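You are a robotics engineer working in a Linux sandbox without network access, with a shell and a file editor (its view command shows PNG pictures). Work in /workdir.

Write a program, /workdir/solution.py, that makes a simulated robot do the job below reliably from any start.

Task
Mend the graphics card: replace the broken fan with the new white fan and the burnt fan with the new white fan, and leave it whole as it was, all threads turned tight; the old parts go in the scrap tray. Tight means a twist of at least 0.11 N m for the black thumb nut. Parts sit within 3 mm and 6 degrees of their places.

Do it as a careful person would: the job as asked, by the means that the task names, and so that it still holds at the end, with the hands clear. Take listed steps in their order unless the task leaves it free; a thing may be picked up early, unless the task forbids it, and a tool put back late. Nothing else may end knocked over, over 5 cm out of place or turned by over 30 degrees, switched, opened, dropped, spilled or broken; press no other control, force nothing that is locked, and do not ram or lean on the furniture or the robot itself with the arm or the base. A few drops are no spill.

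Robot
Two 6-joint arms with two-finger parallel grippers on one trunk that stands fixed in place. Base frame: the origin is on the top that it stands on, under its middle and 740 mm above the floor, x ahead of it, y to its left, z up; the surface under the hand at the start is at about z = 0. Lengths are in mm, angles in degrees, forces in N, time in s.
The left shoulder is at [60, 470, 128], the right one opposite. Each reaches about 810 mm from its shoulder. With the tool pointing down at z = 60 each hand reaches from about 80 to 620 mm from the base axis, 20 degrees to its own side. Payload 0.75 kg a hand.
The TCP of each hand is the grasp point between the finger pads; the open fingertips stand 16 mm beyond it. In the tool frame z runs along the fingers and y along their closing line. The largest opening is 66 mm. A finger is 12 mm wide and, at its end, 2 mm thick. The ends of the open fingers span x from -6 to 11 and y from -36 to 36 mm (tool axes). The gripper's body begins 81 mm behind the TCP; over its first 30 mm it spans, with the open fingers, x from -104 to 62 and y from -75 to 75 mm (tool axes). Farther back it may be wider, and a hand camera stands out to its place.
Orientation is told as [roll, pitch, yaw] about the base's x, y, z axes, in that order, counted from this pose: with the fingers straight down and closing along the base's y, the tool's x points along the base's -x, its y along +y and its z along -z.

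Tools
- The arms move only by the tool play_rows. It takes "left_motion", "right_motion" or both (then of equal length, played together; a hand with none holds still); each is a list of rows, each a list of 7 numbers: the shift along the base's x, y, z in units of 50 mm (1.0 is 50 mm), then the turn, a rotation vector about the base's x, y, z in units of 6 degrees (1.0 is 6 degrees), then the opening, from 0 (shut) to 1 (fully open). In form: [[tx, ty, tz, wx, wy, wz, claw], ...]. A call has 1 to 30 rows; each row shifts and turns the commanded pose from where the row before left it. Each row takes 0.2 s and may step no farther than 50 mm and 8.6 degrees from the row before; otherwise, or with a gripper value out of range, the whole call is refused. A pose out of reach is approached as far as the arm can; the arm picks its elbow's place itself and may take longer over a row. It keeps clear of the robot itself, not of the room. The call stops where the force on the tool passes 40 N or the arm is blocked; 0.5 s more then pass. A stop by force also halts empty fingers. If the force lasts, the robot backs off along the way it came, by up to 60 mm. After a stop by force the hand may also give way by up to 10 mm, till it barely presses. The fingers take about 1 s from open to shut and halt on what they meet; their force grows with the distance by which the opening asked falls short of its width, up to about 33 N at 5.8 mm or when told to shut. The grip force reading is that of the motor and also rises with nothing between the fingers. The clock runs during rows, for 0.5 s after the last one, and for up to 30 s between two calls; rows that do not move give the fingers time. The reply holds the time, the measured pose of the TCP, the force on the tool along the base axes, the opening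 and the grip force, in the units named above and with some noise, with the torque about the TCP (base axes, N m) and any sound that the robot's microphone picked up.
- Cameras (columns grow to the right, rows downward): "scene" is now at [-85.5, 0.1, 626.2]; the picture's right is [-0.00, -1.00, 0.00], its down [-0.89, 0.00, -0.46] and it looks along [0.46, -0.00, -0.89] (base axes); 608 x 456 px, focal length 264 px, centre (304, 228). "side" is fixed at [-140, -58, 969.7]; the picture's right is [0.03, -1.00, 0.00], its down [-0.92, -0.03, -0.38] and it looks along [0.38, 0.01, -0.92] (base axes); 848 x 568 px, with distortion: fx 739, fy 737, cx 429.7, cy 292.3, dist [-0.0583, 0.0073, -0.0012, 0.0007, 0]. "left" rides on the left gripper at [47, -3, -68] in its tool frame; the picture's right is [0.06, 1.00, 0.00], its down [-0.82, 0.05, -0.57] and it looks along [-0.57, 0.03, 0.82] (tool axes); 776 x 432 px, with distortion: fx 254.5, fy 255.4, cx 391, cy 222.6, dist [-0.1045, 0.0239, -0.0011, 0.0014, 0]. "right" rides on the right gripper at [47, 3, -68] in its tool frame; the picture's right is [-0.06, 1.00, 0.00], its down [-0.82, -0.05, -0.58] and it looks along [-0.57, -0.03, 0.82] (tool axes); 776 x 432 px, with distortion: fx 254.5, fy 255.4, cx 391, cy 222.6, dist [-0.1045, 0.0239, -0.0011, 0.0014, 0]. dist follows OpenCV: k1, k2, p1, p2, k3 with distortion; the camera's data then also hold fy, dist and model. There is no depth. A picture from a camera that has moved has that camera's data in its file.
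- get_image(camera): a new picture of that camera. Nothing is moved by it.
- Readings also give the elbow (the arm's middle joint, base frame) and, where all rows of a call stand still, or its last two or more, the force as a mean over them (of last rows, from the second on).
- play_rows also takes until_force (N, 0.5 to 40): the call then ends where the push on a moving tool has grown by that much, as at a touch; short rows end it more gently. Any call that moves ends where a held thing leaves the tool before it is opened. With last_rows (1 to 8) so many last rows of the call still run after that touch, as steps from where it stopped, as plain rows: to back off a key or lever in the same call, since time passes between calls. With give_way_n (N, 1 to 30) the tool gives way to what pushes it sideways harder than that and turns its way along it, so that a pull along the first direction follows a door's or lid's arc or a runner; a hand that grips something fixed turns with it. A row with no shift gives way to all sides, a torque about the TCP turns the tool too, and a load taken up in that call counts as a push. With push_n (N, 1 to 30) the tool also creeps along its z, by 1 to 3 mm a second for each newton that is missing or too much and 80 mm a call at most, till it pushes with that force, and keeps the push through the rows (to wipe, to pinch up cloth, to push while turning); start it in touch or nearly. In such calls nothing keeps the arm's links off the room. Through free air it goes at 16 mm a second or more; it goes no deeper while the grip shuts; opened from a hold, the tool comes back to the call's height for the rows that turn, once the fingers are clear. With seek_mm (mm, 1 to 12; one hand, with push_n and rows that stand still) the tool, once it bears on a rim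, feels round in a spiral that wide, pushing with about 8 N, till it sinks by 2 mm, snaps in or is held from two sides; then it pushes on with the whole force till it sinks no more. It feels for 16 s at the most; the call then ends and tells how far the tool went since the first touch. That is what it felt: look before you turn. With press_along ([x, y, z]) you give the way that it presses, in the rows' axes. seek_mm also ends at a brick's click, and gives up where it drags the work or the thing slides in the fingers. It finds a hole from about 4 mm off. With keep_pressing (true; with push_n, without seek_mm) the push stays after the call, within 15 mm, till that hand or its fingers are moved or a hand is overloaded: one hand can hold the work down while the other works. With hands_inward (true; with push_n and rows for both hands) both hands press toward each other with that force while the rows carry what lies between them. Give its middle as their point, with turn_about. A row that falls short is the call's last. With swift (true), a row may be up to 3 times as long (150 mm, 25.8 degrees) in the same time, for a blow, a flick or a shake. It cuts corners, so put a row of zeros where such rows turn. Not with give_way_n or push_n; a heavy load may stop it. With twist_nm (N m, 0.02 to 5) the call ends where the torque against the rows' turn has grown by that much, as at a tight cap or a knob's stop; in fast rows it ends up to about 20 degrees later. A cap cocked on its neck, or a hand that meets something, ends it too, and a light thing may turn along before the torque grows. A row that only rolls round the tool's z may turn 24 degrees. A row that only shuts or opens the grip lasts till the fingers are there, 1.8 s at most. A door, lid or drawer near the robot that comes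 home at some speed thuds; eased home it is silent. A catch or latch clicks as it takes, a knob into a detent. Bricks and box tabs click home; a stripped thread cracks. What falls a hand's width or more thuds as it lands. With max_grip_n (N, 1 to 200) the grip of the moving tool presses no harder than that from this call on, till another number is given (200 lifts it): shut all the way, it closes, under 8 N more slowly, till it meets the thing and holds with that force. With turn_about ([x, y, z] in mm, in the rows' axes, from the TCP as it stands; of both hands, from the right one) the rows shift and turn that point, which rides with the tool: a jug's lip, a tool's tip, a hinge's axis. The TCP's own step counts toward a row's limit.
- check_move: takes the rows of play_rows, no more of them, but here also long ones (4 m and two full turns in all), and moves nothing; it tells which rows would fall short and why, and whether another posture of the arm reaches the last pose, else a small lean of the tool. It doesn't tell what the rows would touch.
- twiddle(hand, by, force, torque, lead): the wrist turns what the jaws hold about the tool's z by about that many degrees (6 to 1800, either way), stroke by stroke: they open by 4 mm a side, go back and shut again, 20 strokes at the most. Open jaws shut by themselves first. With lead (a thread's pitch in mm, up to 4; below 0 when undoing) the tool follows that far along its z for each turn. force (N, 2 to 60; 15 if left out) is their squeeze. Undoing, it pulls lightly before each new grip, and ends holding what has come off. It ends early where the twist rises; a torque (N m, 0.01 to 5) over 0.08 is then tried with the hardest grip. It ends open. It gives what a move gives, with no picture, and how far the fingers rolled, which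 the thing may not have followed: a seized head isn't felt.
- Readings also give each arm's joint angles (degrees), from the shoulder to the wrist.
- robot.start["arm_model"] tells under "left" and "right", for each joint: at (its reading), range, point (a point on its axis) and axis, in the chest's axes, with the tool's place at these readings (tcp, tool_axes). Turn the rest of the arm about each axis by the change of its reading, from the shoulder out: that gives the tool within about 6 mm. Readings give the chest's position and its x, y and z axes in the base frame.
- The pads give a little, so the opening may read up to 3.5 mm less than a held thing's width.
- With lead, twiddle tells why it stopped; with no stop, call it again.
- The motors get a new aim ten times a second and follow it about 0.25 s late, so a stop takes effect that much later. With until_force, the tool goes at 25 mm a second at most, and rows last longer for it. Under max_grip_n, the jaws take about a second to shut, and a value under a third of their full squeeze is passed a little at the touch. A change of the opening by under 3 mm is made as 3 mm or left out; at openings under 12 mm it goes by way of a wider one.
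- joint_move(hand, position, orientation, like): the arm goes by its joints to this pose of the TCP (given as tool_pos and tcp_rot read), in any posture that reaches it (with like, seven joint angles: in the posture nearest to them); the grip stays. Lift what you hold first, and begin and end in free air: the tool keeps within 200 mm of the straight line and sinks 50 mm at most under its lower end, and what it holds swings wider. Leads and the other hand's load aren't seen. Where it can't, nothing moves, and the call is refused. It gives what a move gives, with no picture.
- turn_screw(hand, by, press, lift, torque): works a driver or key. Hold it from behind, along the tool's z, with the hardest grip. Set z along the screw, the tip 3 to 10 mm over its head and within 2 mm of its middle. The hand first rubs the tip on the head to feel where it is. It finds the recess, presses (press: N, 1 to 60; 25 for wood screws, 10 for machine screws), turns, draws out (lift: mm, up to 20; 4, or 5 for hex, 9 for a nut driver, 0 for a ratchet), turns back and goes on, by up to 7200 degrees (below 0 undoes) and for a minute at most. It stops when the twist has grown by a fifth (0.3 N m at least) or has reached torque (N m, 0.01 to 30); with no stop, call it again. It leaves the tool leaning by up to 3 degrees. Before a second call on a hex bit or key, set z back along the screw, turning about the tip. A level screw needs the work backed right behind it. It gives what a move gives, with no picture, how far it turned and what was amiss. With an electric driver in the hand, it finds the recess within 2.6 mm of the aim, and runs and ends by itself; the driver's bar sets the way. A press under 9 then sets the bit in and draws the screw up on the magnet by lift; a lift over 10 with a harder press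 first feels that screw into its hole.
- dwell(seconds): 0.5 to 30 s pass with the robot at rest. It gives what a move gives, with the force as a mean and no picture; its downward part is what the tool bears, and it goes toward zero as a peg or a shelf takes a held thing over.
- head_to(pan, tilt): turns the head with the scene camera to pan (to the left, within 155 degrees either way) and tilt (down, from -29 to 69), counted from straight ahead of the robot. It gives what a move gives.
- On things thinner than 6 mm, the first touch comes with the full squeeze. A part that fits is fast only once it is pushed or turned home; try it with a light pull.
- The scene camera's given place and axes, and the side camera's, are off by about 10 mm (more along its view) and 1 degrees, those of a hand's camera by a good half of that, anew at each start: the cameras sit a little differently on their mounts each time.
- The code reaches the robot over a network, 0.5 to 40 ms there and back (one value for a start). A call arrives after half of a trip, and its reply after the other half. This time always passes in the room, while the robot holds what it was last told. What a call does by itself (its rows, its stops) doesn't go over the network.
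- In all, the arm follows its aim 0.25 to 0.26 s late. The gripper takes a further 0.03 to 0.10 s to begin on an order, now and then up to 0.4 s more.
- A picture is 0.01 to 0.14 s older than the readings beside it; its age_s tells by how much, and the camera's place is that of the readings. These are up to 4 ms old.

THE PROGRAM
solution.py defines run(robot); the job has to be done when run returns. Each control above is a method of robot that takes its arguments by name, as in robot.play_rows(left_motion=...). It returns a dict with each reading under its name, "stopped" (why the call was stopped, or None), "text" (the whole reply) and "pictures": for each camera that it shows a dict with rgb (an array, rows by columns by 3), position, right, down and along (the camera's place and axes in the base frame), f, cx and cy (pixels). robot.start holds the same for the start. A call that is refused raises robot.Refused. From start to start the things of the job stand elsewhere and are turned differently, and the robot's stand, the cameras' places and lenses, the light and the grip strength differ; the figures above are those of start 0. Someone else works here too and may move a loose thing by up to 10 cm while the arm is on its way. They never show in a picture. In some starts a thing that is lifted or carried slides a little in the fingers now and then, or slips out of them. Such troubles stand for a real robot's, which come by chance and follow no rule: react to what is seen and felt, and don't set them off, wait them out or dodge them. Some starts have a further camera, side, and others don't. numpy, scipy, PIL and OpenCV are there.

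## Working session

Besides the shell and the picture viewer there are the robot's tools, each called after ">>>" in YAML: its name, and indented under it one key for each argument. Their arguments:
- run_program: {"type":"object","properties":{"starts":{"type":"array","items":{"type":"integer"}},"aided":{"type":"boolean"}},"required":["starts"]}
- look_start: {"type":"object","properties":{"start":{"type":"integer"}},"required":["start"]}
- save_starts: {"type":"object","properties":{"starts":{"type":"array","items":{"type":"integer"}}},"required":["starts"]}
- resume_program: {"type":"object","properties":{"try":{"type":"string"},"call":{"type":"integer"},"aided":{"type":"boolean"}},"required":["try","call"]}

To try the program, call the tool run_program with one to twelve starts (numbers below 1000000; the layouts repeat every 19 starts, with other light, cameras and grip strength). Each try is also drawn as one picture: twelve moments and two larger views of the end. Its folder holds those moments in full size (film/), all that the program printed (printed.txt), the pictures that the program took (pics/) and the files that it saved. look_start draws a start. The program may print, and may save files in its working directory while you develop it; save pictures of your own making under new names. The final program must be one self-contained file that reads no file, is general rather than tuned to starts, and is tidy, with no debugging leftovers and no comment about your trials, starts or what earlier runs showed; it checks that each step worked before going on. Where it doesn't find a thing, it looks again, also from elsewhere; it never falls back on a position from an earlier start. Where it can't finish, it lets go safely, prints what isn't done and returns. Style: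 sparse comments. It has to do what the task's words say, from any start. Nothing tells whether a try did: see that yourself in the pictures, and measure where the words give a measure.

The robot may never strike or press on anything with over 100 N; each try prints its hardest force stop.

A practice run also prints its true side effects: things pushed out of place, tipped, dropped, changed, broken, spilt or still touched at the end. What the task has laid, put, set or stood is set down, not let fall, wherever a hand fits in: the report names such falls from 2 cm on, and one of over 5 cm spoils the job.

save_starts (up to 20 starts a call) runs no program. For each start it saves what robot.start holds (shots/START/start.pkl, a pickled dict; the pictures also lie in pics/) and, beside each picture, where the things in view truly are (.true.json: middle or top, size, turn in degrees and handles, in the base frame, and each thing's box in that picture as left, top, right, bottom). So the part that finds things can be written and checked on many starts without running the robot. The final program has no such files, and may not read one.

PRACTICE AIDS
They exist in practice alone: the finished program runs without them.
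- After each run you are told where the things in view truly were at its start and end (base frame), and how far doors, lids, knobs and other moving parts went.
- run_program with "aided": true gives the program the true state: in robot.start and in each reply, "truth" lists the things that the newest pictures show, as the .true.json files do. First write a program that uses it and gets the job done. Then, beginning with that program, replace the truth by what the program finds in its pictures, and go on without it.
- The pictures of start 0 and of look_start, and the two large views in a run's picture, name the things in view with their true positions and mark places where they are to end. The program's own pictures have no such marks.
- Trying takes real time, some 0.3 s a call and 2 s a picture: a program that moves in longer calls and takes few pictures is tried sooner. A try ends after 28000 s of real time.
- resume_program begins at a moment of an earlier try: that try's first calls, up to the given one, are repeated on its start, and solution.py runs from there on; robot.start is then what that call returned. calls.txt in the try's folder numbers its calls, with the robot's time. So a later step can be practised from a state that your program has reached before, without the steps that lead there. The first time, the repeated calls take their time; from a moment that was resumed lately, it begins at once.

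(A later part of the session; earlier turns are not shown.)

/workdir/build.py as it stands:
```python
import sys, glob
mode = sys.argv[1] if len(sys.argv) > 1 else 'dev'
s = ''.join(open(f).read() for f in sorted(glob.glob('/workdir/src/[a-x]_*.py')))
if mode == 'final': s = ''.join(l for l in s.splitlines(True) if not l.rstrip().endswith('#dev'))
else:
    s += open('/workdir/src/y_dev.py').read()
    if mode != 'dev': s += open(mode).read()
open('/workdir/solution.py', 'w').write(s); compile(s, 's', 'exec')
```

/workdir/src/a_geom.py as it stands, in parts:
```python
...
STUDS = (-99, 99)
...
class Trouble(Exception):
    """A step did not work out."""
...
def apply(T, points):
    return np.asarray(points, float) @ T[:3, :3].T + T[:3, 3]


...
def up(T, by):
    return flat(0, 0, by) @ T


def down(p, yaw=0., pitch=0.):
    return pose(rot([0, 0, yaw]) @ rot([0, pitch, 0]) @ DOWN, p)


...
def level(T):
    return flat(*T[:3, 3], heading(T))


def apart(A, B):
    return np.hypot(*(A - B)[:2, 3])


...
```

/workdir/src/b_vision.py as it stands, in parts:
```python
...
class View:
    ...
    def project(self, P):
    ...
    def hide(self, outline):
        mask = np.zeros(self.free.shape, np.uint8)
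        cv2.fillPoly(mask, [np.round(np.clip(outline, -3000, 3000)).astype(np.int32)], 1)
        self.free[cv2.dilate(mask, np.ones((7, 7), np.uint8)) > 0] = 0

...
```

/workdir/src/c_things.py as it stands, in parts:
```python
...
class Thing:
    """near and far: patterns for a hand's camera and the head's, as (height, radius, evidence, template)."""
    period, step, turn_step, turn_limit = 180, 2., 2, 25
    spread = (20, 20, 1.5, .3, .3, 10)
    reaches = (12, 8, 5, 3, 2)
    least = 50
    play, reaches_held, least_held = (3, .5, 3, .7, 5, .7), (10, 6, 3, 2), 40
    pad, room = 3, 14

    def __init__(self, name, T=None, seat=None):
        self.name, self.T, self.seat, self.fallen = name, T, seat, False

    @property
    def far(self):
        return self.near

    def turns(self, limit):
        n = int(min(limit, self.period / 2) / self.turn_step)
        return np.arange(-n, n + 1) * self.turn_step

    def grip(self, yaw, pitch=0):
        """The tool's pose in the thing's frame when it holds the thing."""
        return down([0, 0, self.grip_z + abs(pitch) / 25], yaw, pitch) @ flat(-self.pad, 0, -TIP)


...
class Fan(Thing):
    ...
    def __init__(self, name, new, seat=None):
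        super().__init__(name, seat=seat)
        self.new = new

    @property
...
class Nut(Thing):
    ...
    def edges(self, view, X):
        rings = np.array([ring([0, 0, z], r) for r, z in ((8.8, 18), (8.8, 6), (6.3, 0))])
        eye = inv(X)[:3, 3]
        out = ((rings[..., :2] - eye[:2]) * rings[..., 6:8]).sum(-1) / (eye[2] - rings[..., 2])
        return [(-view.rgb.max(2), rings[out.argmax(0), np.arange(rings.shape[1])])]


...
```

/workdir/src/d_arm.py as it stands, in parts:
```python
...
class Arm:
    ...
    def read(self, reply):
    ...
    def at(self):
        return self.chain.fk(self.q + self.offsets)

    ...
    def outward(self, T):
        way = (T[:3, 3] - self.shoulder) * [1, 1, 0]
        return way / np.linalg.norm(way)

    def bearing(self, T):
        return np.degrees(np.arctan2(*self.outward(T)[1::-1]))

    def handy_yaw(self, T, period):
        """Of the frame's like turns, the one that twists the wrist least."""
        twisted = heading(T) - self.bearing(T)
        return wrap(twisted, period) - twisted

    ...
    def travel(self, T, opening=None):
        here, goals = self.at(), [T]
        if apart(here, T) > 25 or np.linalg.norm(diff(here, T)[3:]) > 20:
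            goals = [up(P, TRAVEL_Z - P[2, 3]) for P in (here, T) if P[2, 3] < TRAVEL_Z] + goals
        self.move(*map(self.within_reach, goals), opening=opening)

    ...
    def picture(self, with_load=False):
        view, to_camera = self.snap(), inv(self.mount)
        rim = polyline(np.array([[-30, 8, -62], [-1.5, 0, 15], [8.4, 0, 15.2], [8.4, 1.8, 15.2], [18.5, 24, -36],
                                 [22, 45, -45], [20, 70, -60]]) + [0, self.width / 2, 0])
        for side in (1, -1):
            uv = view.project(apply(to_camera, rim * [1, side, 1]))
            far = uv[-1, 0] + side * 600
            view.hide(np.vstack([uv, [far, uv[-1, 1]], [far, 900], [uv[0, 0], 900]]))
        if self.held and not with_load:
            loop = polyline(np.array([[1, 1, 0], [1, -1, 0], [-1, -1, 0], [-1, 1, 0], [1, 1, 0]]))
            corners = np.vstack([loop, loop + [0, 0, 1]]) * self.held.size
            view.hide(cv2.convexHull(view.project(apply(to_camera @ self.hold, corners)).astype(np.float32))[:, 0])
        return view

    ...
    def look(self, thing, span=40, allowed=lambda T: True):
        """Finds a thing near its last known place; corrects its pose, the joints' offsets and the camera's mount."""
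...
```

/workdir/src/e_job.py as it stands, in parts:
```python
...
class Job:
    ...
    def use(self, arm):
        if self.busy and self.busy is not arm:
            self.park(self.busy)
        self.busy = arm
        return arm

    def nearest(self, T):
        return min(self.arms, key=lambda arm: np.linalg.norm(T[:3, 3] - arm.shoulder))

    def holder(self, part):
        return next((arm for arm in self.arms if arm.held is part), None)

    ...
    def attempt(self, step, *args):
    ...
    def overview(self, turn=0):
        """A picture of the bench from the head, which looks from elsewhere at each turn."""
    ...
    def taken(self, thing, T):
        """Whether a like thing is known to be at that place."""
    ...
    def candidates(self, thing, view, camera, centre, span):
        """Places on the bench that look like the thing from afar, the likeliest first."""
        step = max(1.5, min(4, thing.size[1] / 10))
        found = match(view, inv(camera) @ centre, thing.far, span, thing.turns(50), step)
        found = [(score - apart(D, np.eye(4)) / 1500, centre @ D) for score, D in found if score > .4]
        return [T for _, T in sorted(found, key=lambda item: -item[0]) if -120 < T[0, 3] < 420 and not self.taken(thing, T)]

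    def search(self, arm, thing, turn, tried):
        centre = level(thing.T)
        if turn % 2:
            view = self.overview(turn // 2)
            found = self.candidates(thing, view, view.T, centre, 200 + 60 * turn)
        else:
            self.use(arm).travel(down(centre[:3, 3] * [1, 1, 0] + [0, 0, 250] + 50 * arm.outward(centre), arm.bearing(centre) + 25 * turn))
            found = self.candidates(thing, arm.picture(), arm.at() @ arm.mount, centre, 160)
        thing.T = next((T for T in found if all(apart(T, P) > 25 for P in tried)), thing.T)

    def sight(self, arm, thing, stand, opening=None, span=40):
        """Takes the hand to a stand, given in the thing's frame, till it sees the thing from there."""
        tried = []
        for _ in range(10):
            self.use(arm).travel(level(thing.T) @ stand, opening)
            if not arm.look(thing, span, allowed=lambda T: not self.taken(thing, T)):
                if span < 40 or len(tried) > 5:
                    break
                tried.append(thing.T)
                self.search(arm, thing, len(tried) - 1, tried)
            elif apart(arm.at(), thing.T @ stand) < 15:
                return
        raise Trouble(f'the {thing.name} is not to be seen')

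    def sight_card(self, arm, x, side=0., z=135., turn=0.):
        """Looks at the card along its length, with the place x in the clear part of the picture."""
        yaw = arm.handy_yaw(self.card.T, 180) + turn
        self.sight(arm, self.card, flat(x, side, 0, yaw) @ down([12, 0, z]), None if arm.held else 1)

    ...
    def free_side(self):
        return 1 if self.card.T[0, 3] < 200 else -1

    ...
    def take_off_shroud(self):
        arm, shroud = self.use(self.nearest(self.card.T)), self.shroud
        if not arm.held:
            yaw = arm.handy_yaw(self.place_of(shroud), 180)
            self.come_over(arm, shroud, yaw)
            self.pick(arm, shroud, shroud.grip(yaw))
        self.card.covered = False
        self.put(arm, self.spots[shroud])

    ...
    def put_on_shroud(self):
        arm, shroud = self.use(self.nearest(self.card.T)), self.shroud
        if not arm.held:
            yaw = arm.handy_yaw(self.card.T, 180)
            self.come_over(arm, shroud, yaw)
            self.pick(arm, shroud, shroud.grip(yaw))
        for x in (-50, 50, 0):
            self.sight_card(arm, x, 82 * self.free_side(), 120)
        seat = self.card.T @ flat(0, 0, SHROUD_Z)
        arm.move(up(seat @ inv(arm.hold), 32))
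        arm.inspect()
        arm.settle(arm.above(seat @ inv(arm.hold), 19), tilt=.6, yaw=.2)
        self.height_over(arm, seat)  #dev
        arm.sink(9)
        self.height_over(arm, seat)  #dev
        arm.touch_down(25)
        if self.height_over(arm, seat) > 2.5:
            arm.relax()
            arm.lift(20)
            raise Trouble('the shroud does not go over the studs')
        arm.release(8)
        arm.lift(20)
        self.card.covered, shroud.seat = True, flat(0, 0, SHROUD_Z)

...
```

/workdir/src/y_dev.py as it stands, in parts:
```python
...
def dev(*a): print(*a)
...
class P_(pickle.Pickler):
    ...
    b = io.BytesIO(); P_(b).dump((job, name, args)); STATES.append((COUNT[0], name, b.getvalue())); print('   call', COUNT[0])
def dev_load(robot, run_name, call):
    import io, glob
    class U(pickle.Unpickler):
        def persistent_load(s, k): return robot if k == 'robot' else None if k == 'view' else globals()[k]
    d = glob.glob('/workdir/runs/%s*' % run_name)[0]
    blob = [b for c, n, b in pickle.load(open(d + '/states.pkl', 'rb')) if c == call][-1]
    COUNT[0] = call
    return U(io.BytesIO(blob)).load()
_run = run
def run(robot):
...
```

View /workdir/start0/pics/000_scene.png

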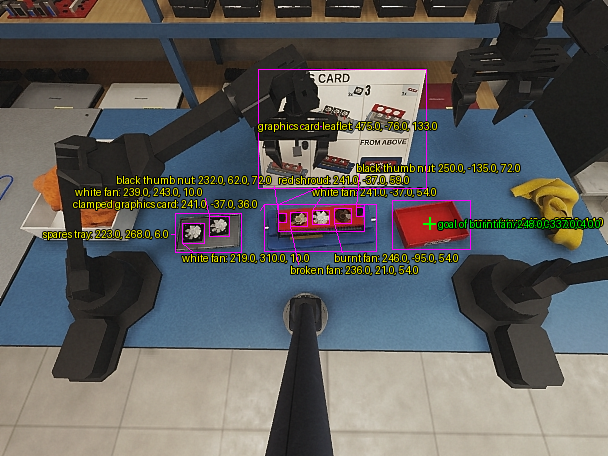

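View /workdir/start0/pics/000_side.png

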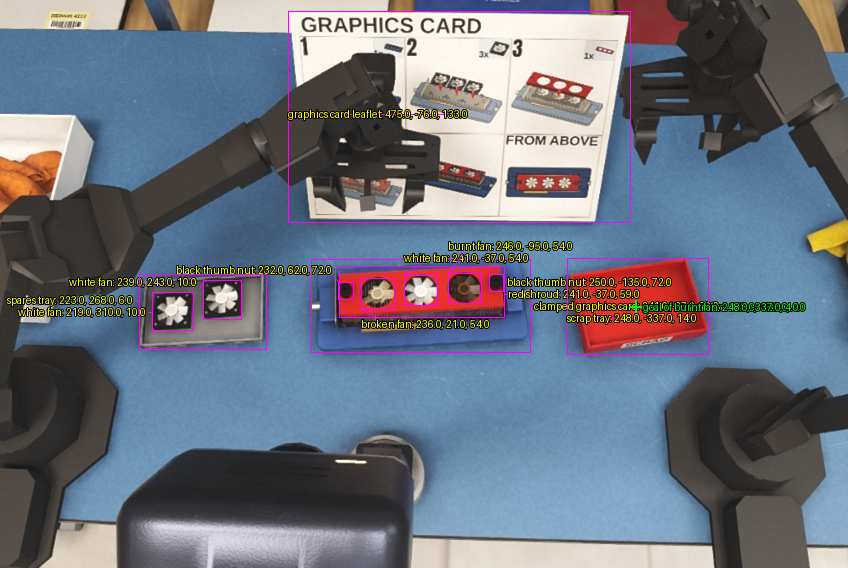

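```bash
cd /workdir && sed -n 1,145p runs/018_start0/printed.txt | cut -c1-220
```

```text
STEP wake t 0.0 0.0
   call 0
   mount left [-0.24 -3.26 -4.6   0.05 -0.42 -0.63] 0.984375
STEP wake t 4.9 0.0
   call 4
   mount right [ 0.32  2.13  3.16 -0.29 -0.06  0.02] 0.9921875
STEP survey t 4.9 8.8
   call 8
STEP study_card t 4.9 8.8
   call 10
   look #3 right graphics card s=0.91 [-14.   8.  -2.] 169 1.00 off [ 0.08  0.33  0.19 -0.72  1.47 -0.01] m [-0.01 -0.   -0.   -0.    0.03] T [237.71 -38.03  -0.   -87.82   0.  ]
   look #4 right graphics card s=0.86 [ 0. -4.  0.] 106 1.00 off [ 0.   -0.02  0.58 -0.67  1.68 -2.14] m [-0.02 -0.    0.   -0.01  0.03] T [235.17 -40.34   0.   -85.74   0.  ]
   look #5 right graphics card s=0.91 [2. 2. 0.] 193 1.00 off [-0.   -0.2   0.76 -0.53  1.55 -2.51] m [-0.02 -0.    0.    0.    0.03] T [235.56 -40.68   0.   -85.4    0.  ]
   look #6 right graphics card s=0.91 [0. 0. 0.] 182 0.99 off [-0.03 -0.16  0.69 -0.98  1.32 -2.74] m [-0.04 -0.    0.   -0.22  0.08] T [237.32 -40.23   0.   -85.08   0.  ]
   look #7 right graphics card s=0.94 [0. 0. 0.] 184 0.99 off [ 0.07 -0.12  0.64 -0.85  1.52 -2.7 ] m [-0.04  0.02  0.   -0.11  0.07] T [235.68 -40.26   0.   -85.04   0.  ]
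   look #8 right graphics card s=0.91 [2. 0. 0.] 184 1.00 off [ 0.05 -0.08  0.61 -0.77  1.5  -2.73] m [-0.08  0.02  0.   -0.11  0.03] T [235.98 -40.2    0.   -85.04   0.  ]
   hubs {-58: array([245.02, 224.71, 180.72], dtype=float32), 0: array([254.74, 252.89, 243.88], dtype=float32), 58: array([130.58,  84.79,  58.36], dtype=float32)} -58 58
STEP study_card t 4.9 30.0
   call 22
   look #9 left graphics card s=0.88 [-12.   8.   0.] 155 1.00 off [-0.05  0.27 -0.03  0.5  -1.78  0.05] m [ 0.01 -0.    0.    0.   -0.04] T [244.52 -38.86   0.   -84.42   0.  ]
   look #10 left graphics card s=0.82 [-2.  0.  0.] 106 1.00 off [-0.    0.05  0.09  0.37 -1.67 -0.56] m [-0.    0.    0.01  0.05 -0.03] T [244.68 -37.77   0.   -84.99   0.  ]
   look #11 left graphics card s=0.86 [-2.  0.  0.] 195 1.00 off [ 0.06  0.62 -0.81  0.58 -0.95 -0.22] m [ 0.    0.    0.01  0.08 -0.04] T [243.73 -38.48   0.   -84.69   0.  ]
   look #12 left graphics card s=0.90 [0. 0. 0.] 181 0.95 off [ 0.17  0.5  -0.82  0.19 -0.88 -0.36] m [ 0.18 -0.04  0.01  0.24 -0.07] T [243.58 -38.03   0.   -84.81   0.  ]
   look #13 left graphics card s=0.93 [0. 0. 0.] 190 0.99 off [ 0.15  0.53 -0.81  0.27 -0.84 -0.36] m [ 0.28 -0.03  0.01  0.22 -0.04] T [243.54 -38.09   0.   -84.82   0.  ]
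   look #14 left graphics card s=0.89 [-2.  0.  0.] 198 1.00 off [ 0.11  0.56 -0.82  0.36 -0.9  -0.39] m [ 0.16 -0.03  0.    0.2  -0.03] T [243.65 -37.98   0.   -84.89   0.  ]
   hubs {-58: array([209.88, 181.64, 139.71], dtype=float32), 0: array([221.71, 206.99, 194.63], dtype=float32), 58: array([112.38,  72.96,  54.01], dtype=float32)} -58 58
STEP choose_spots t 53.8 33.7
   call 35
   spot shroud right 45.18062652299113 [ 112. -168.] -89.99999999999999
   spot thumb nut left 47.0 [116.  96.] -89.99999999999999
   spot thumb nut right 47.0 [  28. -148.] -89.99999999999999
STEP take_off_nut -99 t 53.8 33.7
   call 35
   look #15 left graphics card s=0.91 [0. 0. 0.] 193 1.00 off [ 0.09  0.56 -0.72  0.4  -0.92 -0.4 ] m [ 0.17 -0.03  0.01  0.2  -0.04] T [243.57 -37.84   0.   -84.9    0.  ]
   look #16 left graphics card s=0.84 [-2.  0.  0.] 192 0.99 off [ 0.11  0.62 -0.89  0.41 -0.87 -0.4 ] m [ 0.15 -0.03  0.01  0.21 -0.02] T [243.54 -38.06   0.   -84.9    0.  ]
   settle 1 [ 0.06 -0.98  0.67  0.04  0.04 -0.18]
   settle 1 [-0.38 -0.29  0.01 -0.02  0.16  0.  ]
   settle 6 [ 0.18 -0.45 -0.58 -0.2  -0.08 -0.  ]
   settle 9 [ 0.6  -0.02  0.42 -0.12 -0.13  0.  ]
   settle 0 [-0.26 -0.09  0.95 -0.38  0.18  0.  ]
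   settle 4 [ 0.02 -0.28 -0.67 -0.32  0.26  0.  ]
   settle 5 [ 0.   -0.06 -0.27 -0.27  0.35  0.01]
   settle 2 [-0.18  0.12  0.14 -0.33  0.28  0.4 ]
   settle 0 [ 0.35 -0.15  0.87 -0.6   0.22  0.  ]
   inspect thumb nut [ 1.33 -0.13 -1.61  0.01  0.12  0.  ] 19 0.95
   put thumb nut [-0.39  0.32  1.15 -0.4  -0.11  0.23]
STEP take_off_nut 99 t 178.2 33.7
   call 122
   look #18 right graphics card s=0.93 [ 2. -8.  0.] 200 1.00 off [ 0.05 -0.08  0.6  -0.76  1.5  -2.73] m [-0.08  0.02  0.   -0.11  0.03] T [236.02 -39.9    0.   -85.09   0.  ]
   look #19 right graphics card s=0.91 [0. 0. 0.] 200 1.00 off [ 0.05 -0.04  0.56 -0.78  1.51 -2.74] m [-0.08  0.02  0.   -0.11  0.03] T [236.05 -39.87   0.   -85.09   0.  ]
   settle 1 [-0.5  -0.44 -0.68 -0.15  0.23 -0.39]
   settle 9 [ 0.14 -0.52 -0.07 -0.12 -0.   -0.1 ]
   settle 2 [-0.35  0.03  0.07  0.38  0.44  0.29]
   settle 4 [-0.03  0.47  0.91  0.88  0.55  0.19]
   settle 2 [ 0.12  0.34  0.72  0.78  0.42 -0.21]
   settle 3 [ 0.44  0.03 -0.12  0.38  0.7  -0.01]
   settle 1 [-0.21 -0.29  0.6   0.28  0.9  -0.1 ]
   settle 6 [ 0.38 -0.32 -0.18 -0.12 -0.11  0.17]
   settle 1 [ 0.1   0.23  0.67  0.38  0.3  -0.5 ]
   inspect thumb nut [ 0.54 -0.01 -0.75 -0.    0.03  0.  ] 18 0.9
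   put thumb nut [-0.   -1.33  1.59  0.06  0.11 -0.37]
STEP take_off_shroud t 182.0 307.8
   call 212
   look #21 right graphics card s=0.90 [0. 0. 0.] 137 0.95 off [ 0.05 -0.06  0.6  -0.78  1.6  -2.74] m [-0.08  0.02  0.01 -0.11  0.03] T [235.88 -40.15  -0.   -85.07   0.  ]
   look #22 right graphics card s=0.90 [2. 0. 0.] 143 1.00 off [ 0.03 -0.04  0.56 -0.74  1.61 -2.73] m [-0.08  0.02  0.01 -0.11  0.04] T [235.73 -40.17  -0.   -85.08   0.  ]
   settle 1 [-0.15 -0.58 -1.16 -0.36  0.18 -0.03]
   settle 2 [-0.19 -0.13 -0.93 -0.03  0.14 -0.1 ]
   inspect shroud [-0.59  0.01 -0.4   0.15 -0.13 -0.13] 125 1.0
   put shroud [-1.18  1.77  0.08  0.7   0.12 -0.38]
STEP scrap_fan -58 t 182.0 331.9
   call 231
   plan right 0 -38
   look #24 right graphics card s=0.95 [-0.8  0.   0. ] 114 0.98 off [ 0.03 -0.07  0.51 -0.75  1.68 -2.74] m [-0.08  0.02  0.01 -0.11  0.04] T [235.85 -39.58  -0.   -85.13   0.  ]
   look #25 right graphics card s=0.93 [0. 0. 0.] 62 0.82 off [ 0.   -0.09  0.54 -0.76  1.72 -2.75] m [-0.08  0.02  0.01 -0.11  0.04] T [235.75 -39.73  -0.   -85.11   0.  ]
   settle 4 [-0.43  0.45  0.19 -0.72  0.57  0.12]
   settle 3 [-0.13 -0.52 -0.72 -0.9   0.47  0.13]
   look #26 right scrap tray s=0.83 [-2.  0.  0.] 65 1.00 off [-0.02 -0.13  0.19 -0.87  1.75 -2.77] m [-0.08  0.03  0.01 -0.11  0.04] T [ 241.73 -326.39   -0.14  -79.86    0.01]
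   inspect broken fan [-0.36 -0.   -0.29  0.05 -0.06 -0.  ] 29 0.72
   put broken fan [ 0.51  0.54  1.34  0.27 -0.   -0.29]
STEP fit_fan -58 t 182.0 365.9
   call 258
   look #29 left new fan s=0.89 [-18.2  -9.8 -39. ] 40 1.00 off [ 0.11  0.64 -0.8   0.41 -0.93 -0.38] m [ 0.15 -0.02  0.01  0.21 -0.02] T [ 223.02  307.94    4.68 -174.51    0.12]
   look #30 left new fan s=1.00 [0. 0. 0.] 40 1.00 off [ 0.13  0.62 -0.74  0.41 -0.95 -0.37] m [ 0.15 -0.02  0.01  0.2  -0.02] T [ 222.74  308.25    4.74 -174.52    0.23]
   phases [11.6  1.2 14.1 24.5]
   plan left 0 -84.51868733067518
   look #31 left new fan s=1.00 [-0.7  0.7  0. ] 40 1.00 off [ 0.13  0.61 -0.75  0.37 -0.94 -0.38] m [ 0.15 -0.02  0.01  0.2  -0.02] T [223.5  308.65   4.55 -84.42   0.22]
   settle 1 [ 0.36  0.11 -0.55  0.2   0.23 -0.24]
   settle 1 [-0.1   0.19 -0.07 -0.03  0.22 -0.02]
   look #32 left graphics card s=0.81 [-2.4  5.6  0. ] 60 1.00 off [ 0.19  0.39 -0.8   0.27 -0.88 -0.37] m [ 0.15 -0.02  0.01  0.2  -0.02] T [242.78 -38.03  -0.   -84.89   0.  ]
   look #33 left graphics card s=0.87 [0. 0. 0.] 44 1.00 off [ 0.24  0.48 -0.85  0.08 -0.82 -0.32] m [ 0.15 -0.02  0.01  0.2  -0.02] T [243.25 -37.58  -0.   -84.88   0.  ]
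   inspect new fan [-0.03 -0.08  0.14 -0.   -0.28 -0.06] 38 0.95
   settle 3 [-0.26  0.09 -0.11 -0.39  0.   -0.02]
   over [-1.09 -1.25  7.37 -2.04  1.61 -0.02]
   over [ 1.03  0.48  1.74 -1.64  1.71 -0.14]
   look #35 left graphics card s=0.98 [0.8 0.  0. ] 117 0.97 off [ 0.25  0.49 -0.84  0.07 -0.72 -0.33] m [ 0.15 -0.02  0.01  0.21 -0.02] T [243.26 -37.57  -0.   -85.04   0.  ]
   look #36 left new fan s=0.98 [0. 0. 0.] 40 1.00 off [ 0.25  0.49 -0.84  0.05 -0.73 -0.33] m [ 0.15 -0.02  0.01  0.21 -0.02] T [238.49  20.05  48.14 -85.     0.3 ]
   fan miss [ 0.18  0.23  0.15 -0.28  0.11  0.04]
STEP scrap_fan 58 t 403.5 370.0
   call 290
   plan right 0 38
   look #37 right graphics card s=0.90 [ 0.  -5.6  0. ] 112 0.97 off [-0.03  0.05  0.24 -0.9   2.05 -2.79] m [-0.08  0.03  0.01 -0.1   0.04] T [236.75 -40.32  -0.   -85.06   0.  ]
   look #38 right graphics card s=1.00 [0. 0. 0.] 156 0.97 off [-0.07 -0.01  0.38 -0.91  1.74 -2.76] m [-0.08  0.03  0.   -0.11  0.04] T [236.9  -39.95  -0.   -85.07   0.  ]
   settle 3 [-0.28  0.   -1.74  0.56 -0.08 -0.07]
   settle 1 [-0.22  0.06 -0.76  0.66  0.01  0.08]
   look #39 right scrap tray s=0.82 [2. 4. 0.] 66 1.00 off [-0.09 -0.05  0.07 -0.84  1.67 -2.79] m [-0.08  0.03  0.   -0.1   0.04] T [ 242.91 -328.18   -0.27  -80.09    0.03]
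   inspect burnt fan [-0.03 -0.03 -0.11 -0.05  0.02 -0.05] 31 0.78
   FORCE 432.4 [-9.3, -4.2, 22.2]
   put burnt fan [ 0.11  0.4   1.14 -0.09 -0.15  0.62]
STEP fit_fan 58 t 407.5 436.2
   call 313
   look #42 left new fan s=0.88 [-19.6  -7.  -39. ] 40 1.00 off [ 0.26  0.49 -0.74  0.02 -0.84 -0.32] m [ 0.15 -0.02  0.01  0.21 -0.02] T [ 243.44  241.77    4.79 -173.19    0.3 ]
   look #43 left new fan s=1.00 [0. 0. 0.] 40 1.00 off [ 0.27  0.49 -0.73  0.01 -0.82 -0.32] m [ 0.15 -0.02  0.01  0.21 -0.02] T [ 243.39  241.83    4.78 -173.21    0.29]
   phases [ 1.2 14.1 24.5 11.7]
   plan left -10 -173.20930065901348
   look #44 left new fan s=0.95 [0. 0. 0.] 40 1.00 off [ 0.27  0.46 -0.73  0.04 -0.86 -0.33] m [ 0.15 -0.02  0.01  0.21 -0.02] T [ 243.65  241.91    4.72 -173.19    0.22]
   settle 4 [ 0.77 -0.6  -1.64  0.21 -0.7   0.33]
   settle 4 [ 0.25  0.05 -0.25  0.16 -0.7   0.05]
   look #45 left graphics card s=0.86 [-1.6  6.4  0. ] 74 1.00 off [ 0.27  0.45 -0.76  0.02 -0.97 -0.33] m [ 0.15 -0.02  0.01  0.21 -0.02] T [243.23 -38.21  -0.   -85.02   0.  ]
   look #46 left graphics card s=0.94 [0. 0. 0.] 54 1.00 off [ 0.28  0.4  -0.72  0.07 -0.98 -0.31] m [ 0.15 -0.02  0.01  0.21 -0.02] T [243.07 -38.03  -0.   -84.98   0.  ]
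   inspect new fan [-0.25 -0.06  0.16  0.03 -0.24  0.06] 38 0.95
   settle 4 [ 0.46  0.02 -1.07  0.01 -0.09 -0.12]
   over [-0.98 -0.53  6.43 -1.91  2.   -0.11]
   over [ 0.44  0.61  1.15 -1.42  1.71  0.05]
   look #48 left graphics card s=0.92 [0. 0. 0.] 55 0.98 off [ 0.28  0.38 -0.67  0.07 -0.88 -0.31] m [ 0.15 -0.02  0.01  0.21 -0.02] T [242.94 -37.46  -0.01 -85.     0.  ]
   look #49 left new fan s=0.97 [0.  0.7 0. ] 40 1.00 off [ 0.28  0.38 -0.67  0.07 -0.88 -0.3 ] m [ 0.15 -0.02  0.01  0.21 -0.02] T [248.52 -95.52  47.76 -84.91   0.13]
   fan miss [ 0.33  0.49 -0.23  0.05  0.12  0.09]
STEP put_on_shroud t 486.9 440.4
   call 354
   look #50 right shroud s=0.92 [-4.  2.  0.] 148 0.99 off [-0.1   0.31  0.09 -0.75  1.6  -2.81] m [-0.08  0.03  0.   -0.1   0.04] T [ 112.15 -163.16    0.39  -90.44    0.02]
   look #51 right shroud s=0.91 [2. 0. 0.] 141 1.00 off [-0.06  0.3   0.05 -0.74  1.67 -2.81] m [-0.08  0.03  0.   -0.11  0.04] T [ 111.94 -163.48    0.42  -90.47    0.06]
   settle 2 [-0.3  -0.11 -0.1   0.03 -0.55  0.09]
   settle 0 [-0.21  0.54  0.57  0.4  -0.57  0.12]
   look #52 right graphics card s=0.47 [ 1.6 -4.8  3. ] 28 0.93 off [-0.03  0.15  0.03 -0.89  1.68 -2.82] m [-0.08  0.03  0.01 -0.11  0.04] T [238.35 -37.38  -0.01 -85.23   0.  ]
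   NOT SEEN graphics card [(np.float32(0.47), array([ 1.6, -4.8,  3. ]))]
   look #54 right graphics card s=0.47 [ 1.6 -4.8  3. ] 27 0.90 off [-0.03  0.18  0.03 -0.88  1.68 -2.82] m [-0.08  0.03  0.01 -0.11  0.04] T [238.26 -37.45  -0.01 -85.28   0.  ]
   NOT SEEN graphics card [(np.float32(0.47), array([ 1.6, -4.8,  3. ]))]
   NOT SEEN graphics card [(np.float32(0.01), array([ 34.4,  36.8, -25. ])), (np.float32(0.01), array([-39.2,  29.6, -16. ]))]
   NOT SEEN graphics card [(np.float32(0.27), array([ -4., -32., -23.]))]
   NOT SEEN graphics card [(np.float32(0.15), array([ 39.2, -13.6, -23. ]))]
   NOT SEEN graphics card [(np.float32(0.13), array([ 40. , -12.8, -23. ]))]
   TEXT 550.0 the right upper arm leant on something, up to 5 N
   NOT SEEN graphics card [(np.float32(0.08), array([-19.2,  21.6, -24. ]))]
put_on_shroud: the graphics card is not to be seen
STEP put_on_shroud t 491.4 551.3
   call 394
```

```bash
cd /workdir && python3 - <<'EOF'
import re
def sub(f, a, b):
    s = open(f).read(); assert s.count(a) == 1, (f, a, s.count(a)); open(f, 'w').write(s.replace(a, b))
sub('src/c_things.py', '(6.3, 0))])', '(7, 0))])')
sub('src/d_arm.py', '''            corners = np.vstack([loop, loop + [0, 0, 1]]) * self.held.size
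            view.hide(cv2.convexHull(view.project(apply(to_camera @ self.hold, corners)).astype(np.float32))[:, 0])
''', '''            for z in (0, .5, 1):
                view.hide(view.project(apply(to_camera @ self.hold, (loop + [0, 0, z]) * self.held.size)))
''')
sub('src/e_job.py', '''        found = [(score - apart(D, np.eye(4)) / 1500, centre @ D) for score, D in found if score > .4]
''', '''        dev('   candidates', thing.name, [(round(float(s), 2), (centre @ D)[:2, 3].round()) for s, D in found[:5]])  #dev
        found = [(score - apart(D, np.eye(4)) / 1500, centre @ D) for score, D in found if score > thing.likeness]
''')
sub('src/e_job.py', '''    def search(self, arm, thing, turn, tried):
        centre = level(thing.T)
        if turn % 2:
            view = self.overview(turn // 2)
            found = self.candidates(thing, view, view.T, centre, 200 + 60 * turn)
        else:
            self.use(arm).travel(down(centre[:3, 3] * [1, 1, 0] + [0, 0, 250] + 50 * arm.outward(centre), arm.bearing(centre) + 25 * turn))
            found = self.candidates(thing, arm.picture(), arm.at() @ arm.mount, centre, 160)
        thing.T = next((T for T in found if all(apart(T, P) > 25 for P in tried)), thing.T)

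    def sight(self, arm, thing, stand, opening=None, span=40):
        """Takes the hand to a stand, given in the thing's frame, till it sees the thing from there."""
        tried = []
        for _ in range(10):
            self.use(arm).travel(level(thing.T) @ stand, opening)
            if not arm.look(thing, span, allowed=lambda T: not self.taken(thing, T)):
                if span < 40 or len(tried) > 5:
                    break
                tried.append(thing.T)
                self.search(arm, thing, len(tried) - 1, tried)
            elif apart(arm.at(), thing.T @ stand) < 15:
                return
        raise Trouble(f'the {thing.name} is not to be seen')
''', '''    def search(self, arm, thing, centre, tried):
        """The next place to try for a thing that is not where it was; hand and head take turns to look."""
        turn = len(tried) - 1
        if turn % 2:
            view = self.overview(turn // 2)
            found = self.candidates(thing, view, view.T, centre, 130 + 70 * turn * thing.fallen)
        else:
            self.use(arm).travel(down([*centre[:2, 3], 250], arm.bearing(centre) + 15 * turn * arm.clockwise))
            found = self.candidates(thing, arm.picture(), arm.at() @ arm.mount, centre, 130)
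        return next((T for T in found if all(apart(T, P) > 20 for P in tried)), centre)

    def sight(self, arm, thing, stand, opening=None, span=40):
        """Takes the hand to a stand, given in the thing's frame, till it sees the thing from there."""
        known, tried = level(thing.T), []
        for _ in range(10):
            self.use(arm).travel(up(level(thing.T) @ stand, 5 * len(tried)), opening)
            if arm.look(thing, span, allowed=lambda T: not self.taken(thing, T)):
                known = level(thing.T)
                if apart(arm.at(), known @ stand) < 15:
                    return
            elif span < 40 or len(tried) > 5:
                break
            else:
                tried.append(thing.T)
                thing.T, arm.subject = self.search(arm, thing, known, tried), None
        thing.T = known
        raise Trouble(f'the {thing.name} is not to be seen')
''')
sub('src/c_things.py', '''    least = 50
    play''', '''    least, likeness = 50, .72
    play''')
sub('src/c_things.py', '''        self.new = new
''', '''        self.new, self.likeness = new, .6 if new else .4
''')
sub('src/e_job.py', '''        arm, shroud = self.use(self.nearest(self.card.T)), self.shroud
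        if not arm.held:
            yaw = arm.handy_yaw(self.card.T, 180)''', '''        arm, shroud = self.use(self.holder(self.shroud) or self.nearest(self.card.T)), self.shroud
        if not arm.held:
            yaw = arm.handy_yaw(self.card.T, 180)''')
sub('src/e_job.py', '''        for x in (-50, 50, 0):
            self.sight_card(arm, x, 82 * self.free_side(), 120)''', '''        for x in (-40, 40, 0):
            self.sight_card(arm, x, 95 * self.free_side(), 110)''')
EOF
cat > exp.py <<'EOF'
def main(robot):
    job, name, args = dev_load(robot, '018', 354)
    job.attempt(job.put_on_shroud)
    for x in STUDS: job.attempt(job.put_on_nut, x)
    job.use(None)
EOF
sed -i 's/^def dev_load(robot, run_name, call):/def dev_load(robot, run_name, call):/' src/y_dev.py
python3 - <<'EOF'
s=open('/workdir/src/y_dev.py').read()
s=s.replace("    return U(io.BytesIO(blob)).load()\n","""    job, name, args = U(io.BytesIO(blob)).load()
    for f in [*job.old.values(), *job.new.values()]: f.likeness = .6 if f.new else .4
    return job, name, args
""")
open('/workdir/src/y_dev.py','w').write(s)
EOF
python3 build.py exp.py; sed -n 352,358p runs/018_start0/calls.txt | cut -c1-200
```

```text
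352 486.9 s play_rows
353 487.0 s get_image
354 487.3 s get_image
355 491.4 s play_rows
356 494.9 s play_rows
357 495.0 s get_image
358 496.2 s play_rows
```

>>> resume_program:
  try: "018_start0"
  call: 354
  aided: true

```text
start 0: the program ran to its end; ended at 709 s after 165 calls; force stops 1, the hardest at 40 N; side effects: none; picture: runs/019_start0/film.png
truly, at the start (base frame, mm): clamped graphics card middle [241.0, -37.0, 36.0], turned -85.0 degrees; white fan middle [219.0, 310.0, 10.0], turned -85.0 degrees; white fan middle [241.0, -37.0, 54.0], turned -85.0 degrees; white fan middle [239.0, 243.0, 10.0], turned -173.0 degrees; red shroud middle [241.0, -37.0, 59.0], turned -85.0 degrees; black thumb nut middle [232.0, 62.0, 72.0], turned -85.0 degrees; black thumb nut middle [250.0, -135.0, 72.0], turned -85.0 degrees; broken fan middle [236.0, 21.0, 54.0], turned -85.0 degrees; burnt fan middle [246.0, -95.0, 54.0], turned -85.0 degrees; vga scrap top [248.0, -337.0, 4.0], turned -79.0 degrees; graphics card leaflet middle [475.0, -76.0, 133.0], turned -89.0 degrees; scrap tray middle [248.0, -337.0, 14.0], turned -79.0 degrees; spares tray middle [223.0, 268.0, 6.0], turned -85.0 degrees
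truly, at the end (base frame, mm): clamped graphics card middle [253.0, -74.0, 36.0], turned -85.0 degrees; white fan middle [249.0, -16.0, 54.0], turned -86.0 degrees; white fan middle [253.0, -74.0, 54.0], turned -85.0 degrees; white fan middle [258.0, -131.0, 54.0], turned -85.0 degrees; red shroud middle [253.0, -74.0, 59.0], turned -85.0 degrees; black thumb nut middle [246.0, 25.0, 77.0], turned -59.0 degrees; black thumb nut middle [32.0, -145.0, 9.0], turned 25.0 degrees; broken fan middle [241.0, -286.0, 10.0], turned -80.0 degrees; burnt fan middle [255.0, -364.0, 10.0], turned -79.0 degrees; vga scrap top [249.0, -337.0, 4.0], turned -79.0 degrees; scrap tray middle [249.0, -337.0, 14.0], turned -79.0 degrees; orange staff t-shirt middle [327.0, 597.0, 48.0], its own corners (two of the hem, then the upper outer ends) [[336.0, 503.0, 8.0], [308.0, 607.0, 6.0], [457.0, 517.0, 16.0], [268.0, 528.0, 5.0]], the middle of its top edge [360.0, 708.0, 8.0], 12% lying open; wash basket middle [350.0, 605.0, 35.0], turned -90.0 degrees; yellow cloth middle [293.0, -687.0, 18.0], its own corners [[178.0, -702.0, 2.0], [280.0, -682.0, 1.0], [345.0, -609.0, 6.0], [255.0, -739.0, 2.0]], 22% lying open; spares tray middle [222.0, 268.0, 6.0], turned -85.0 degrees; graphics card leaflet middle [475.0, -76.0, 133.0], turned -89.0 degrees
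ray([362.,  -1.])), (0.6, array([148.,  45.])), (0.6, array([283.,  18.])), (0.6, array([285.,  -4.]))]
   TEXT 700.2 stops so far: 1, the hardest at 40 N
   look #52 left thumb nut s=0.61 [16. 14.  0.] 12 0.33 off [ 0.19  0.72 -0.78  0.46 -0.89 -0.35] m [ 0.15 -0.02  0.03  0.21 -0.02] T [236.19  38.6  147.91  67.21   0.  ]
   look #52 left thumb nut s=0.46 [-14. -30.   0.] 11 0.31 off [ 0.16  0.86 -0.72  0.44 -0.87 -0.35] m [ 0.15 -0.02  0.03  0.2  -0.02] T [265.36  -8.49 148.13  67.21   0.  ]
   look #52 left thumb nut s=0.45 [  1. -22.   0.] 12 0.33 off [ 0.21  0.61 -0.82  0.38 -0.88 -0.36] m [ 0.15 -0.02  0.03  0.2  -0.02] T [264.72  10.36 147.72  67.21   0.  ]
   NOT SEEN thumb nut [(np.float32(0.61), array([16., 14.,  0.])), (np.float32(0.46), array([-14., -30.,   0.])), (np.float32(0.45), array([  1., -22.,   0.]))]
   TEXT 703.8 stops so far: 1, the hardest at 40 N
   candidates thumb nut [(1.12, array([376., -10.])), (1.09, array([614., 154.])), (1.08, array([190.,  10.])), (1.01, array([347., 437.])), (0.94, array([565.,  -3.]))]
   TEXT 708.2 stops so far: 1, the hardest at 40 N
   NOT SEEN thumb nut [(np.float32(0.23), array([40., -1.,  0.])), (np.float32(0.14), array([40., 40.,  0.])), (np.float32(0.04), array([-7., 40.,  0.]))]
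put_on_nut: the thumb nut is not to be seen
   TEXT 709.1 stops so far: 1, the hardest at 40 N
Traceback (most recent call last):
  File "solution.py", line 836, in attempt
    return step(*args)
  File "solution.py", line 1258, in put_on_nut
    self.start_nut(arm, x)
    ~~~~~~~~~~~~~~^^^^^^^^
  File "solution.py", line 1217, in start_nut
    self.come_over(arm, nut, yaw)
    ~~~~~~~~~~~~~~^^^^^^^^^^^^^^^
  File "solution.py", line 1005, in come_over
    self.sight(arm, part, flat(0, 0, 0, yaw) @ down([10, 0, 115]), 1)
    ~~~~~~~~~~^^^^^^^^^^^^^^^^^^^^^^^^^^^^^^^^^^^^^^^^^^^^^^^^^^^^^^^
  File "solution.py", line 901, in sight
    raise Trouble(f'the {thing.name} is not to be seen')
<run_path>.Trouble: the thumb nut is not to be seen

During handling of the above exception, another exception occurred:

Traceback (most recent call last):
  File "solution.py", line 1339, in run
    if 'main' in globals(): main(robot)
                            ~~~~^^^^^^^
  File "solution.py", line 1348, in main
    for x in STUDS: job.attempt(job.put_on_nut, x)
                    ~~~~~~~~~~~^^^^^^^^^^^^^^^^^^^
  File "solution.py", line 843, in attempt
    raise Trouble(trouble)
<run_path>.Trouble: the thumb nut is not to be seen
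```

```bash
cd /workdir && grep -v "stops so far" runs/019_start0/printed.txt | head -70 | cut -c1-250
```

```text
STEP put_on_shroud t 486.9 440.4
   call 354
   look #0 right shroud s=0.92 [-4.  2.  0.] 150 0.99 off [-0.1   0.28  0.09 -0.77  1.65 -2.81] m [-0.08  0.03  0.   -0.1   0.04] T [ 112.26 -163.34    0.34  -90.41    0.02]
   look #1 right shroud s=0.91 [2. 0. 0.] 141 1.00 off [-0.09  0.36 -0.01 -0.78  1.72 -2.81] m [-0.08  0.03  0.01 -0.11  0.04] T [ 111.91 -163.43    0.42  -90.46    0.04]
   settle 1 [-0.25 -0.36  0.09  0.01  0.06  0.21]
   settle 2 [-0.16  0.48  0.55  0.38  0.05  0.23]
   look #2 right graphics card s=0.86 [ 0.8 -5.6  0. ] 34 0.83 off [-0.08  0.2  -0.01 -0.74  1.84 -2.8 ] m [-0.08  0.03  0.01 -0.11  0.04] T [238.   -38.27  -0.01 -84.82   0.  ]
   look #3 right graphics card s=0.83 [0. 0. 0.] 69 0.87 off [-0.07  0.34 -0.02 -0.86  1.73 -2.64] m [-0.07  0.02  0.01 -0.11  0.04] T [237.63 -38.4   -0.01 -85.1    0.  ]
   look #4 right graphics card s=0.90 [0. 0. 0.] 56 0.93 off [-0.02  0.29 -0.   -0.9   1.78 -2.6 ] m [-0.07  0.02  0.01 -0.11  0.04] T [237.57 -38.43  -0.01 -85.11   0.  ]
   inspect shroud [ 0.02  0.02  0.25 -0.07  0.04 -0.52] 126 1.0
   settle 2 [-0.02 -0.36 -0.83 -0.06 -0.42  0.14]
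   over [ 0.3   0.01 18.1   1.17  1.37  0.15]
   over [0.32 0.34 9.13 0.93 0.59 0.07]
   over [-0.68  0.07 -0.08  0.69 -0.    0.19]
STEP put_on_nut -99 t 491.3 523.1
   call 381
   look #6 left thumb nut s=1.09 [0. 1. 0.] 36 1.00 off [ 0.27  0.47 -0.56  0.02 -0.86 -0.3 ] m [ 0.15 -0.02  0.02  0.21 -0.02] T [115.39  97.37   0.1  -80.67   0.  ]
   look #7 left thumb nut s=1.12 [-2.  1.  0.] 33 0.92 off [ 0.27  0.52 -0.58  0.04 -0.61 -0.31] m [ 0.15 -0.02  0.02  0.21 -0.02] T [115.14  98.72  -0.03 -80.67   0.  ]
   settle 2 [ 0.06 -0.69  1.04 -0.08 -0.18 -0.08]
   settle 0 [ 0.03  0.2  -0.55 -0.03 -0.27 -0.08]
   look #8 left graphics card s=0.83 [-6.  6.  0.] 99 1.00 off [ 0.22  0.44 -0.61  0.21 -1.06 -0.31] m [ 0.15 -0.02  0.02  0.21 -0.02] T [243.16 -37.29  -0.   -84.7    0.  ]
   look #9 left graphics card s=0.76 [-2.  0.  0.] 96 1.00 off [ 0.21  0.43 -0.61  0.34 -0.94 -0.32] m [ 0.15 -0.02  0.02  0.21 -0.02] T [242.62 -37.06  -0.   -84.65   0.  ]
   inspect thumb nut [-0.52 -0.04  0.83 -0.01 -0.03 -0.  ] 21 1.0
   settle 1 [-0.23 -0.05 -0.03 -0.19  0.35 -0.05]
   over [ 0.12 -0.25  6.98 -0.16 -0.82 -0.05]
   over [ 0.42  0.61 -0.5  -0.15 -0.32 -0.05]
   TEXT 550.6 stopped in row 8 (left hand): the held thing left the tool; the commanded pose is now the measured one
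put_on_nut: the thumb nut slipped out of the fingers
STEP put_on_nut -99 t 554.1 527.0
   call 404
   look #11 left thumb nut s=1.19 [15. -9.  0.] 36 1.00 off [ 0.2   0.44 -0.67  0.43 -0.89 -0.32] m [ 0.15 -0.02  0.02  0.21 -0.02] T [233.65  60.24  64.87  81.69   0.  ]
   look #12 left thumb nut s=1.20 [-2. -1.  0.] 36 1.00 off [ 0.19  0.43 -0.58  0.44 -0.86 -0.34] m [ 0.15 -0.02  0.02  0.21 -0.02] T [233.41  60.53  65.07  81.69   0.  ]
   look #13 left thumb nut s=1.38 [-3. -2.  0.] 35 0.97 off [ 0.23  0.77 -0.77  0.46 -0.89 -0.35] m [ 0.15 -0.02  0.03  0.21 -0.02] T [233.45  60.52  65.64  81.69   0.  ]
   settle 1 [-0.05 -0.59  0.59  0.01 -0.14 -0.42]
   settle 1 [-0.27  0.51 -0.07  0.35 -0.08 -0.23]
   FORCE 570.8 [5.6, -15.0, -16.7]
   FORCE 572.9 [5.1, -14.0, -17.3]
   FORCE 574.9 [4.8, -13.3, -17.7]
   FORCE 578.6 [-5.5, 18.5, -12.3]
   look #14 left graphics card s=0.46 [40.  8. -6.] 51 0.65 off [ 0.19  0.74 -0.7   0.59 -0.97 -0.36] m [ 0.15 -0.02  0.02  0.2  -0.02] T [255.2  -81.64  -0.   -90.47   0.  ]
   NOT SEEN graphics card [(np.float32(0.46), array([40.,  8., -6.]))]
   FORCE 580.3 [-6.2, 16.6, -25.8]
   candidates graphics card [(0.17, array([274., -26.])), (0.14, array([ 257., -152.])), (0.11, array([327.,  95.]))]
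put_on_nut: stopped in row 4 (left hand): the force on the tool passed its limit at 40 N (the readings are from after the stop); the commanded pose is now the measured one
STEP put_on_nut -99 t 584.3 527.0
   call 426
put_on_nut: the thumb nut slipped out of the fingers
STEP put_on_nut -99 t 588.2 527.0
   call 429
   look #16 left thumb nut s=0.59 [17. 15.  0.] 12 0.33 off [ 0.19  0.69 -0.79  0.46 -0.88 -0.35] m [ 0.15 -0.02  0.03  0.2  -0.02] T [235.94  39.46 147.85  67.21   0.  ]
   NOT SEEN thumb nut [(np.float32(0.59), array([17., 15.,  0.])), (np.float32(0.44), array([  3., -20.,   0.])), (np.float32(0.44), array([-14., -29.,   0.]))]
   candidates thumb nut [(0.74, array([134.,  35.])), (0.72, array([124., -42.])), (0.55, array([331., -30.])), (0.54, array([238.,  42.])), (0.54, array([106.,  24.]))]
   NOT SEEN thumb nut [(np.float32(0.45), array([ 21., -33.,   0.])), (np.float32(0.2), array([-22.,  40.,   0.])), (np.float32(0.06), array([19., -7.,  0.]))]
   candidates thumb nut [(1.15, array([374.,  -2.])), (0.96, array([190.,  18.])), (0.71, array([ 296., -129.])), (0.7, array([ 329., -214.])), (0.67, array([ 159., -137.]))]
   look #20 left thumb nut s=0.90 [ 33. -31.   0.] 14 0.39 off [ 0.14  1.03 -0.72  0.47 -0.84 -0.35] m [ 0.15 -0.02  0.02  0.2  -0.03] T [410.36  17.05 148.31  67.21   0.  ]
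   look #20 left thumb nut s=0.55 [  5. -11.   0.] 14 0.39 off [ 0.19  0.81 -0.73  0.57 -0.89 -0.29] m [ 0.15 -0.02  0.03  0.21 -0.02] T [386.19  -5.01 148.07  67.21   0.  ]
   look #20 left thumb nut s=0.47 [-35. -21.   0.] 20 0.56 off [ 0.27  0.68 -0.77  0.51 -0.89 -0.32] m [ 0.15 -0.02  0.03  0.21 -0.02] T [381.84 -44.1  147.88  67.21   0.  ]
   NOT SEEN thumb nut [(np.float32(0.9), array([ 33., -31.,   0.])), (np.float32(0.55), array([  5., -11.,   0.])), (np.float32(0.47), array([-35., -21.,   0.]))]
   candidates thumb nut [(0.74, array([148.,  37.])), (0.62, array([350.,   4.])), (0.55, array([116.,  36.])), (0.54, array([246.,  43.])), (0.54, array([275.,   3.]))]
   look #22 left thumb nut s=0.61 [16. 15.  0.] 14 0.39 off [ 0.19  0.65 -0.8   0.45 -0.87 -0.35] m [ 0.15 -0.02  0.03  0.2  -0.02] T [235.53  38.33 147.76  67.21   0.  ]
   look #22 left thumb nut s=0.46 [-14. -29.   0.] 11 0.31 off [ 0.15  0.73 -0.75  0.46 -0.86 -0.35] m [ 0.15 -0.02  0.03  0.2  -0.02] T [264.44  -8.91 147.92  67.21   0.  ]
   NOT SEEN thumb nut [(np.float32(0.61), array([16., 15.,  0.])), (np.float32(0.46), array([-14., -29.,   0.])), (np.float32(0.44), array([ 15., -14.,   0.]))]
   candidates thumb nut [(1.12, array([379.,   5.])), (1.03, array([192.,  29.])), (0.99, array([569.,   2.])), (0.9, array([  7., -96.])), (0.86, array([584., -24.]))]
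   look #24 left thumb nut s=0.62 [ 23. -23.   0.] 10 0.28 off [ 0.23  0.56 -0.83  0.43 -0.85 -0.35] m [ 0.15 -0.02  0.03  0.2  -0.02] T [221.75  40.04 147.6   67.21   0.  ]
   NOT SEEN thumb nut [(np.float32(0.62), array([ 23., -23.,   0.])), (np.float32(0.35), array([18.,  2.,  0.])), (np.float32(0.25), array([-40., -24.,   0.]))]
   candidates thumb nut [(0.71, array([ 254., -125.])), (0.69, array([151., -44.])), (0.64, array([363.,  -1.])), (0.61, array([283.,  18.])), (0.6, array([147.,  47.]))]
   look #26 left thumb nut s=0.58 [16. 14.  0.] 12 0.33 off [ 0.19  0.62 -0.82  0.46 -0.86 -0.35] m [ 0.15 -0.02  0.03  0.2  -0.02] T [236.29  38.71 147.7   67.21   0.  ]
   look #26 left thumb nut s=0.46 [-15. -30.   0.] 13 0.36 off [ 0.19  0.49 -0.84  0.45 -0.89 -0.35] m [ 0.15 -0.02  0.03  0.21 -0.02] T [266.11  -9.15 147.55  67.21   0.  ]
   NOT SEEN thumb nut [(np.float32(0.58), array([16., 14.,  0.])), (np.float32(0.46), array([-15., -30.,   0.])), (np.float32(0.44), array([ 15., -15.,   0.]))]
   candidates thumb nut [(1.12, array([376., -10.])), (1.09, array([191.,   9.])), (1.05, array([615., 153.])), (1.03, array([347., 438.])), (0.99, array([563.,  -4.]))]
```

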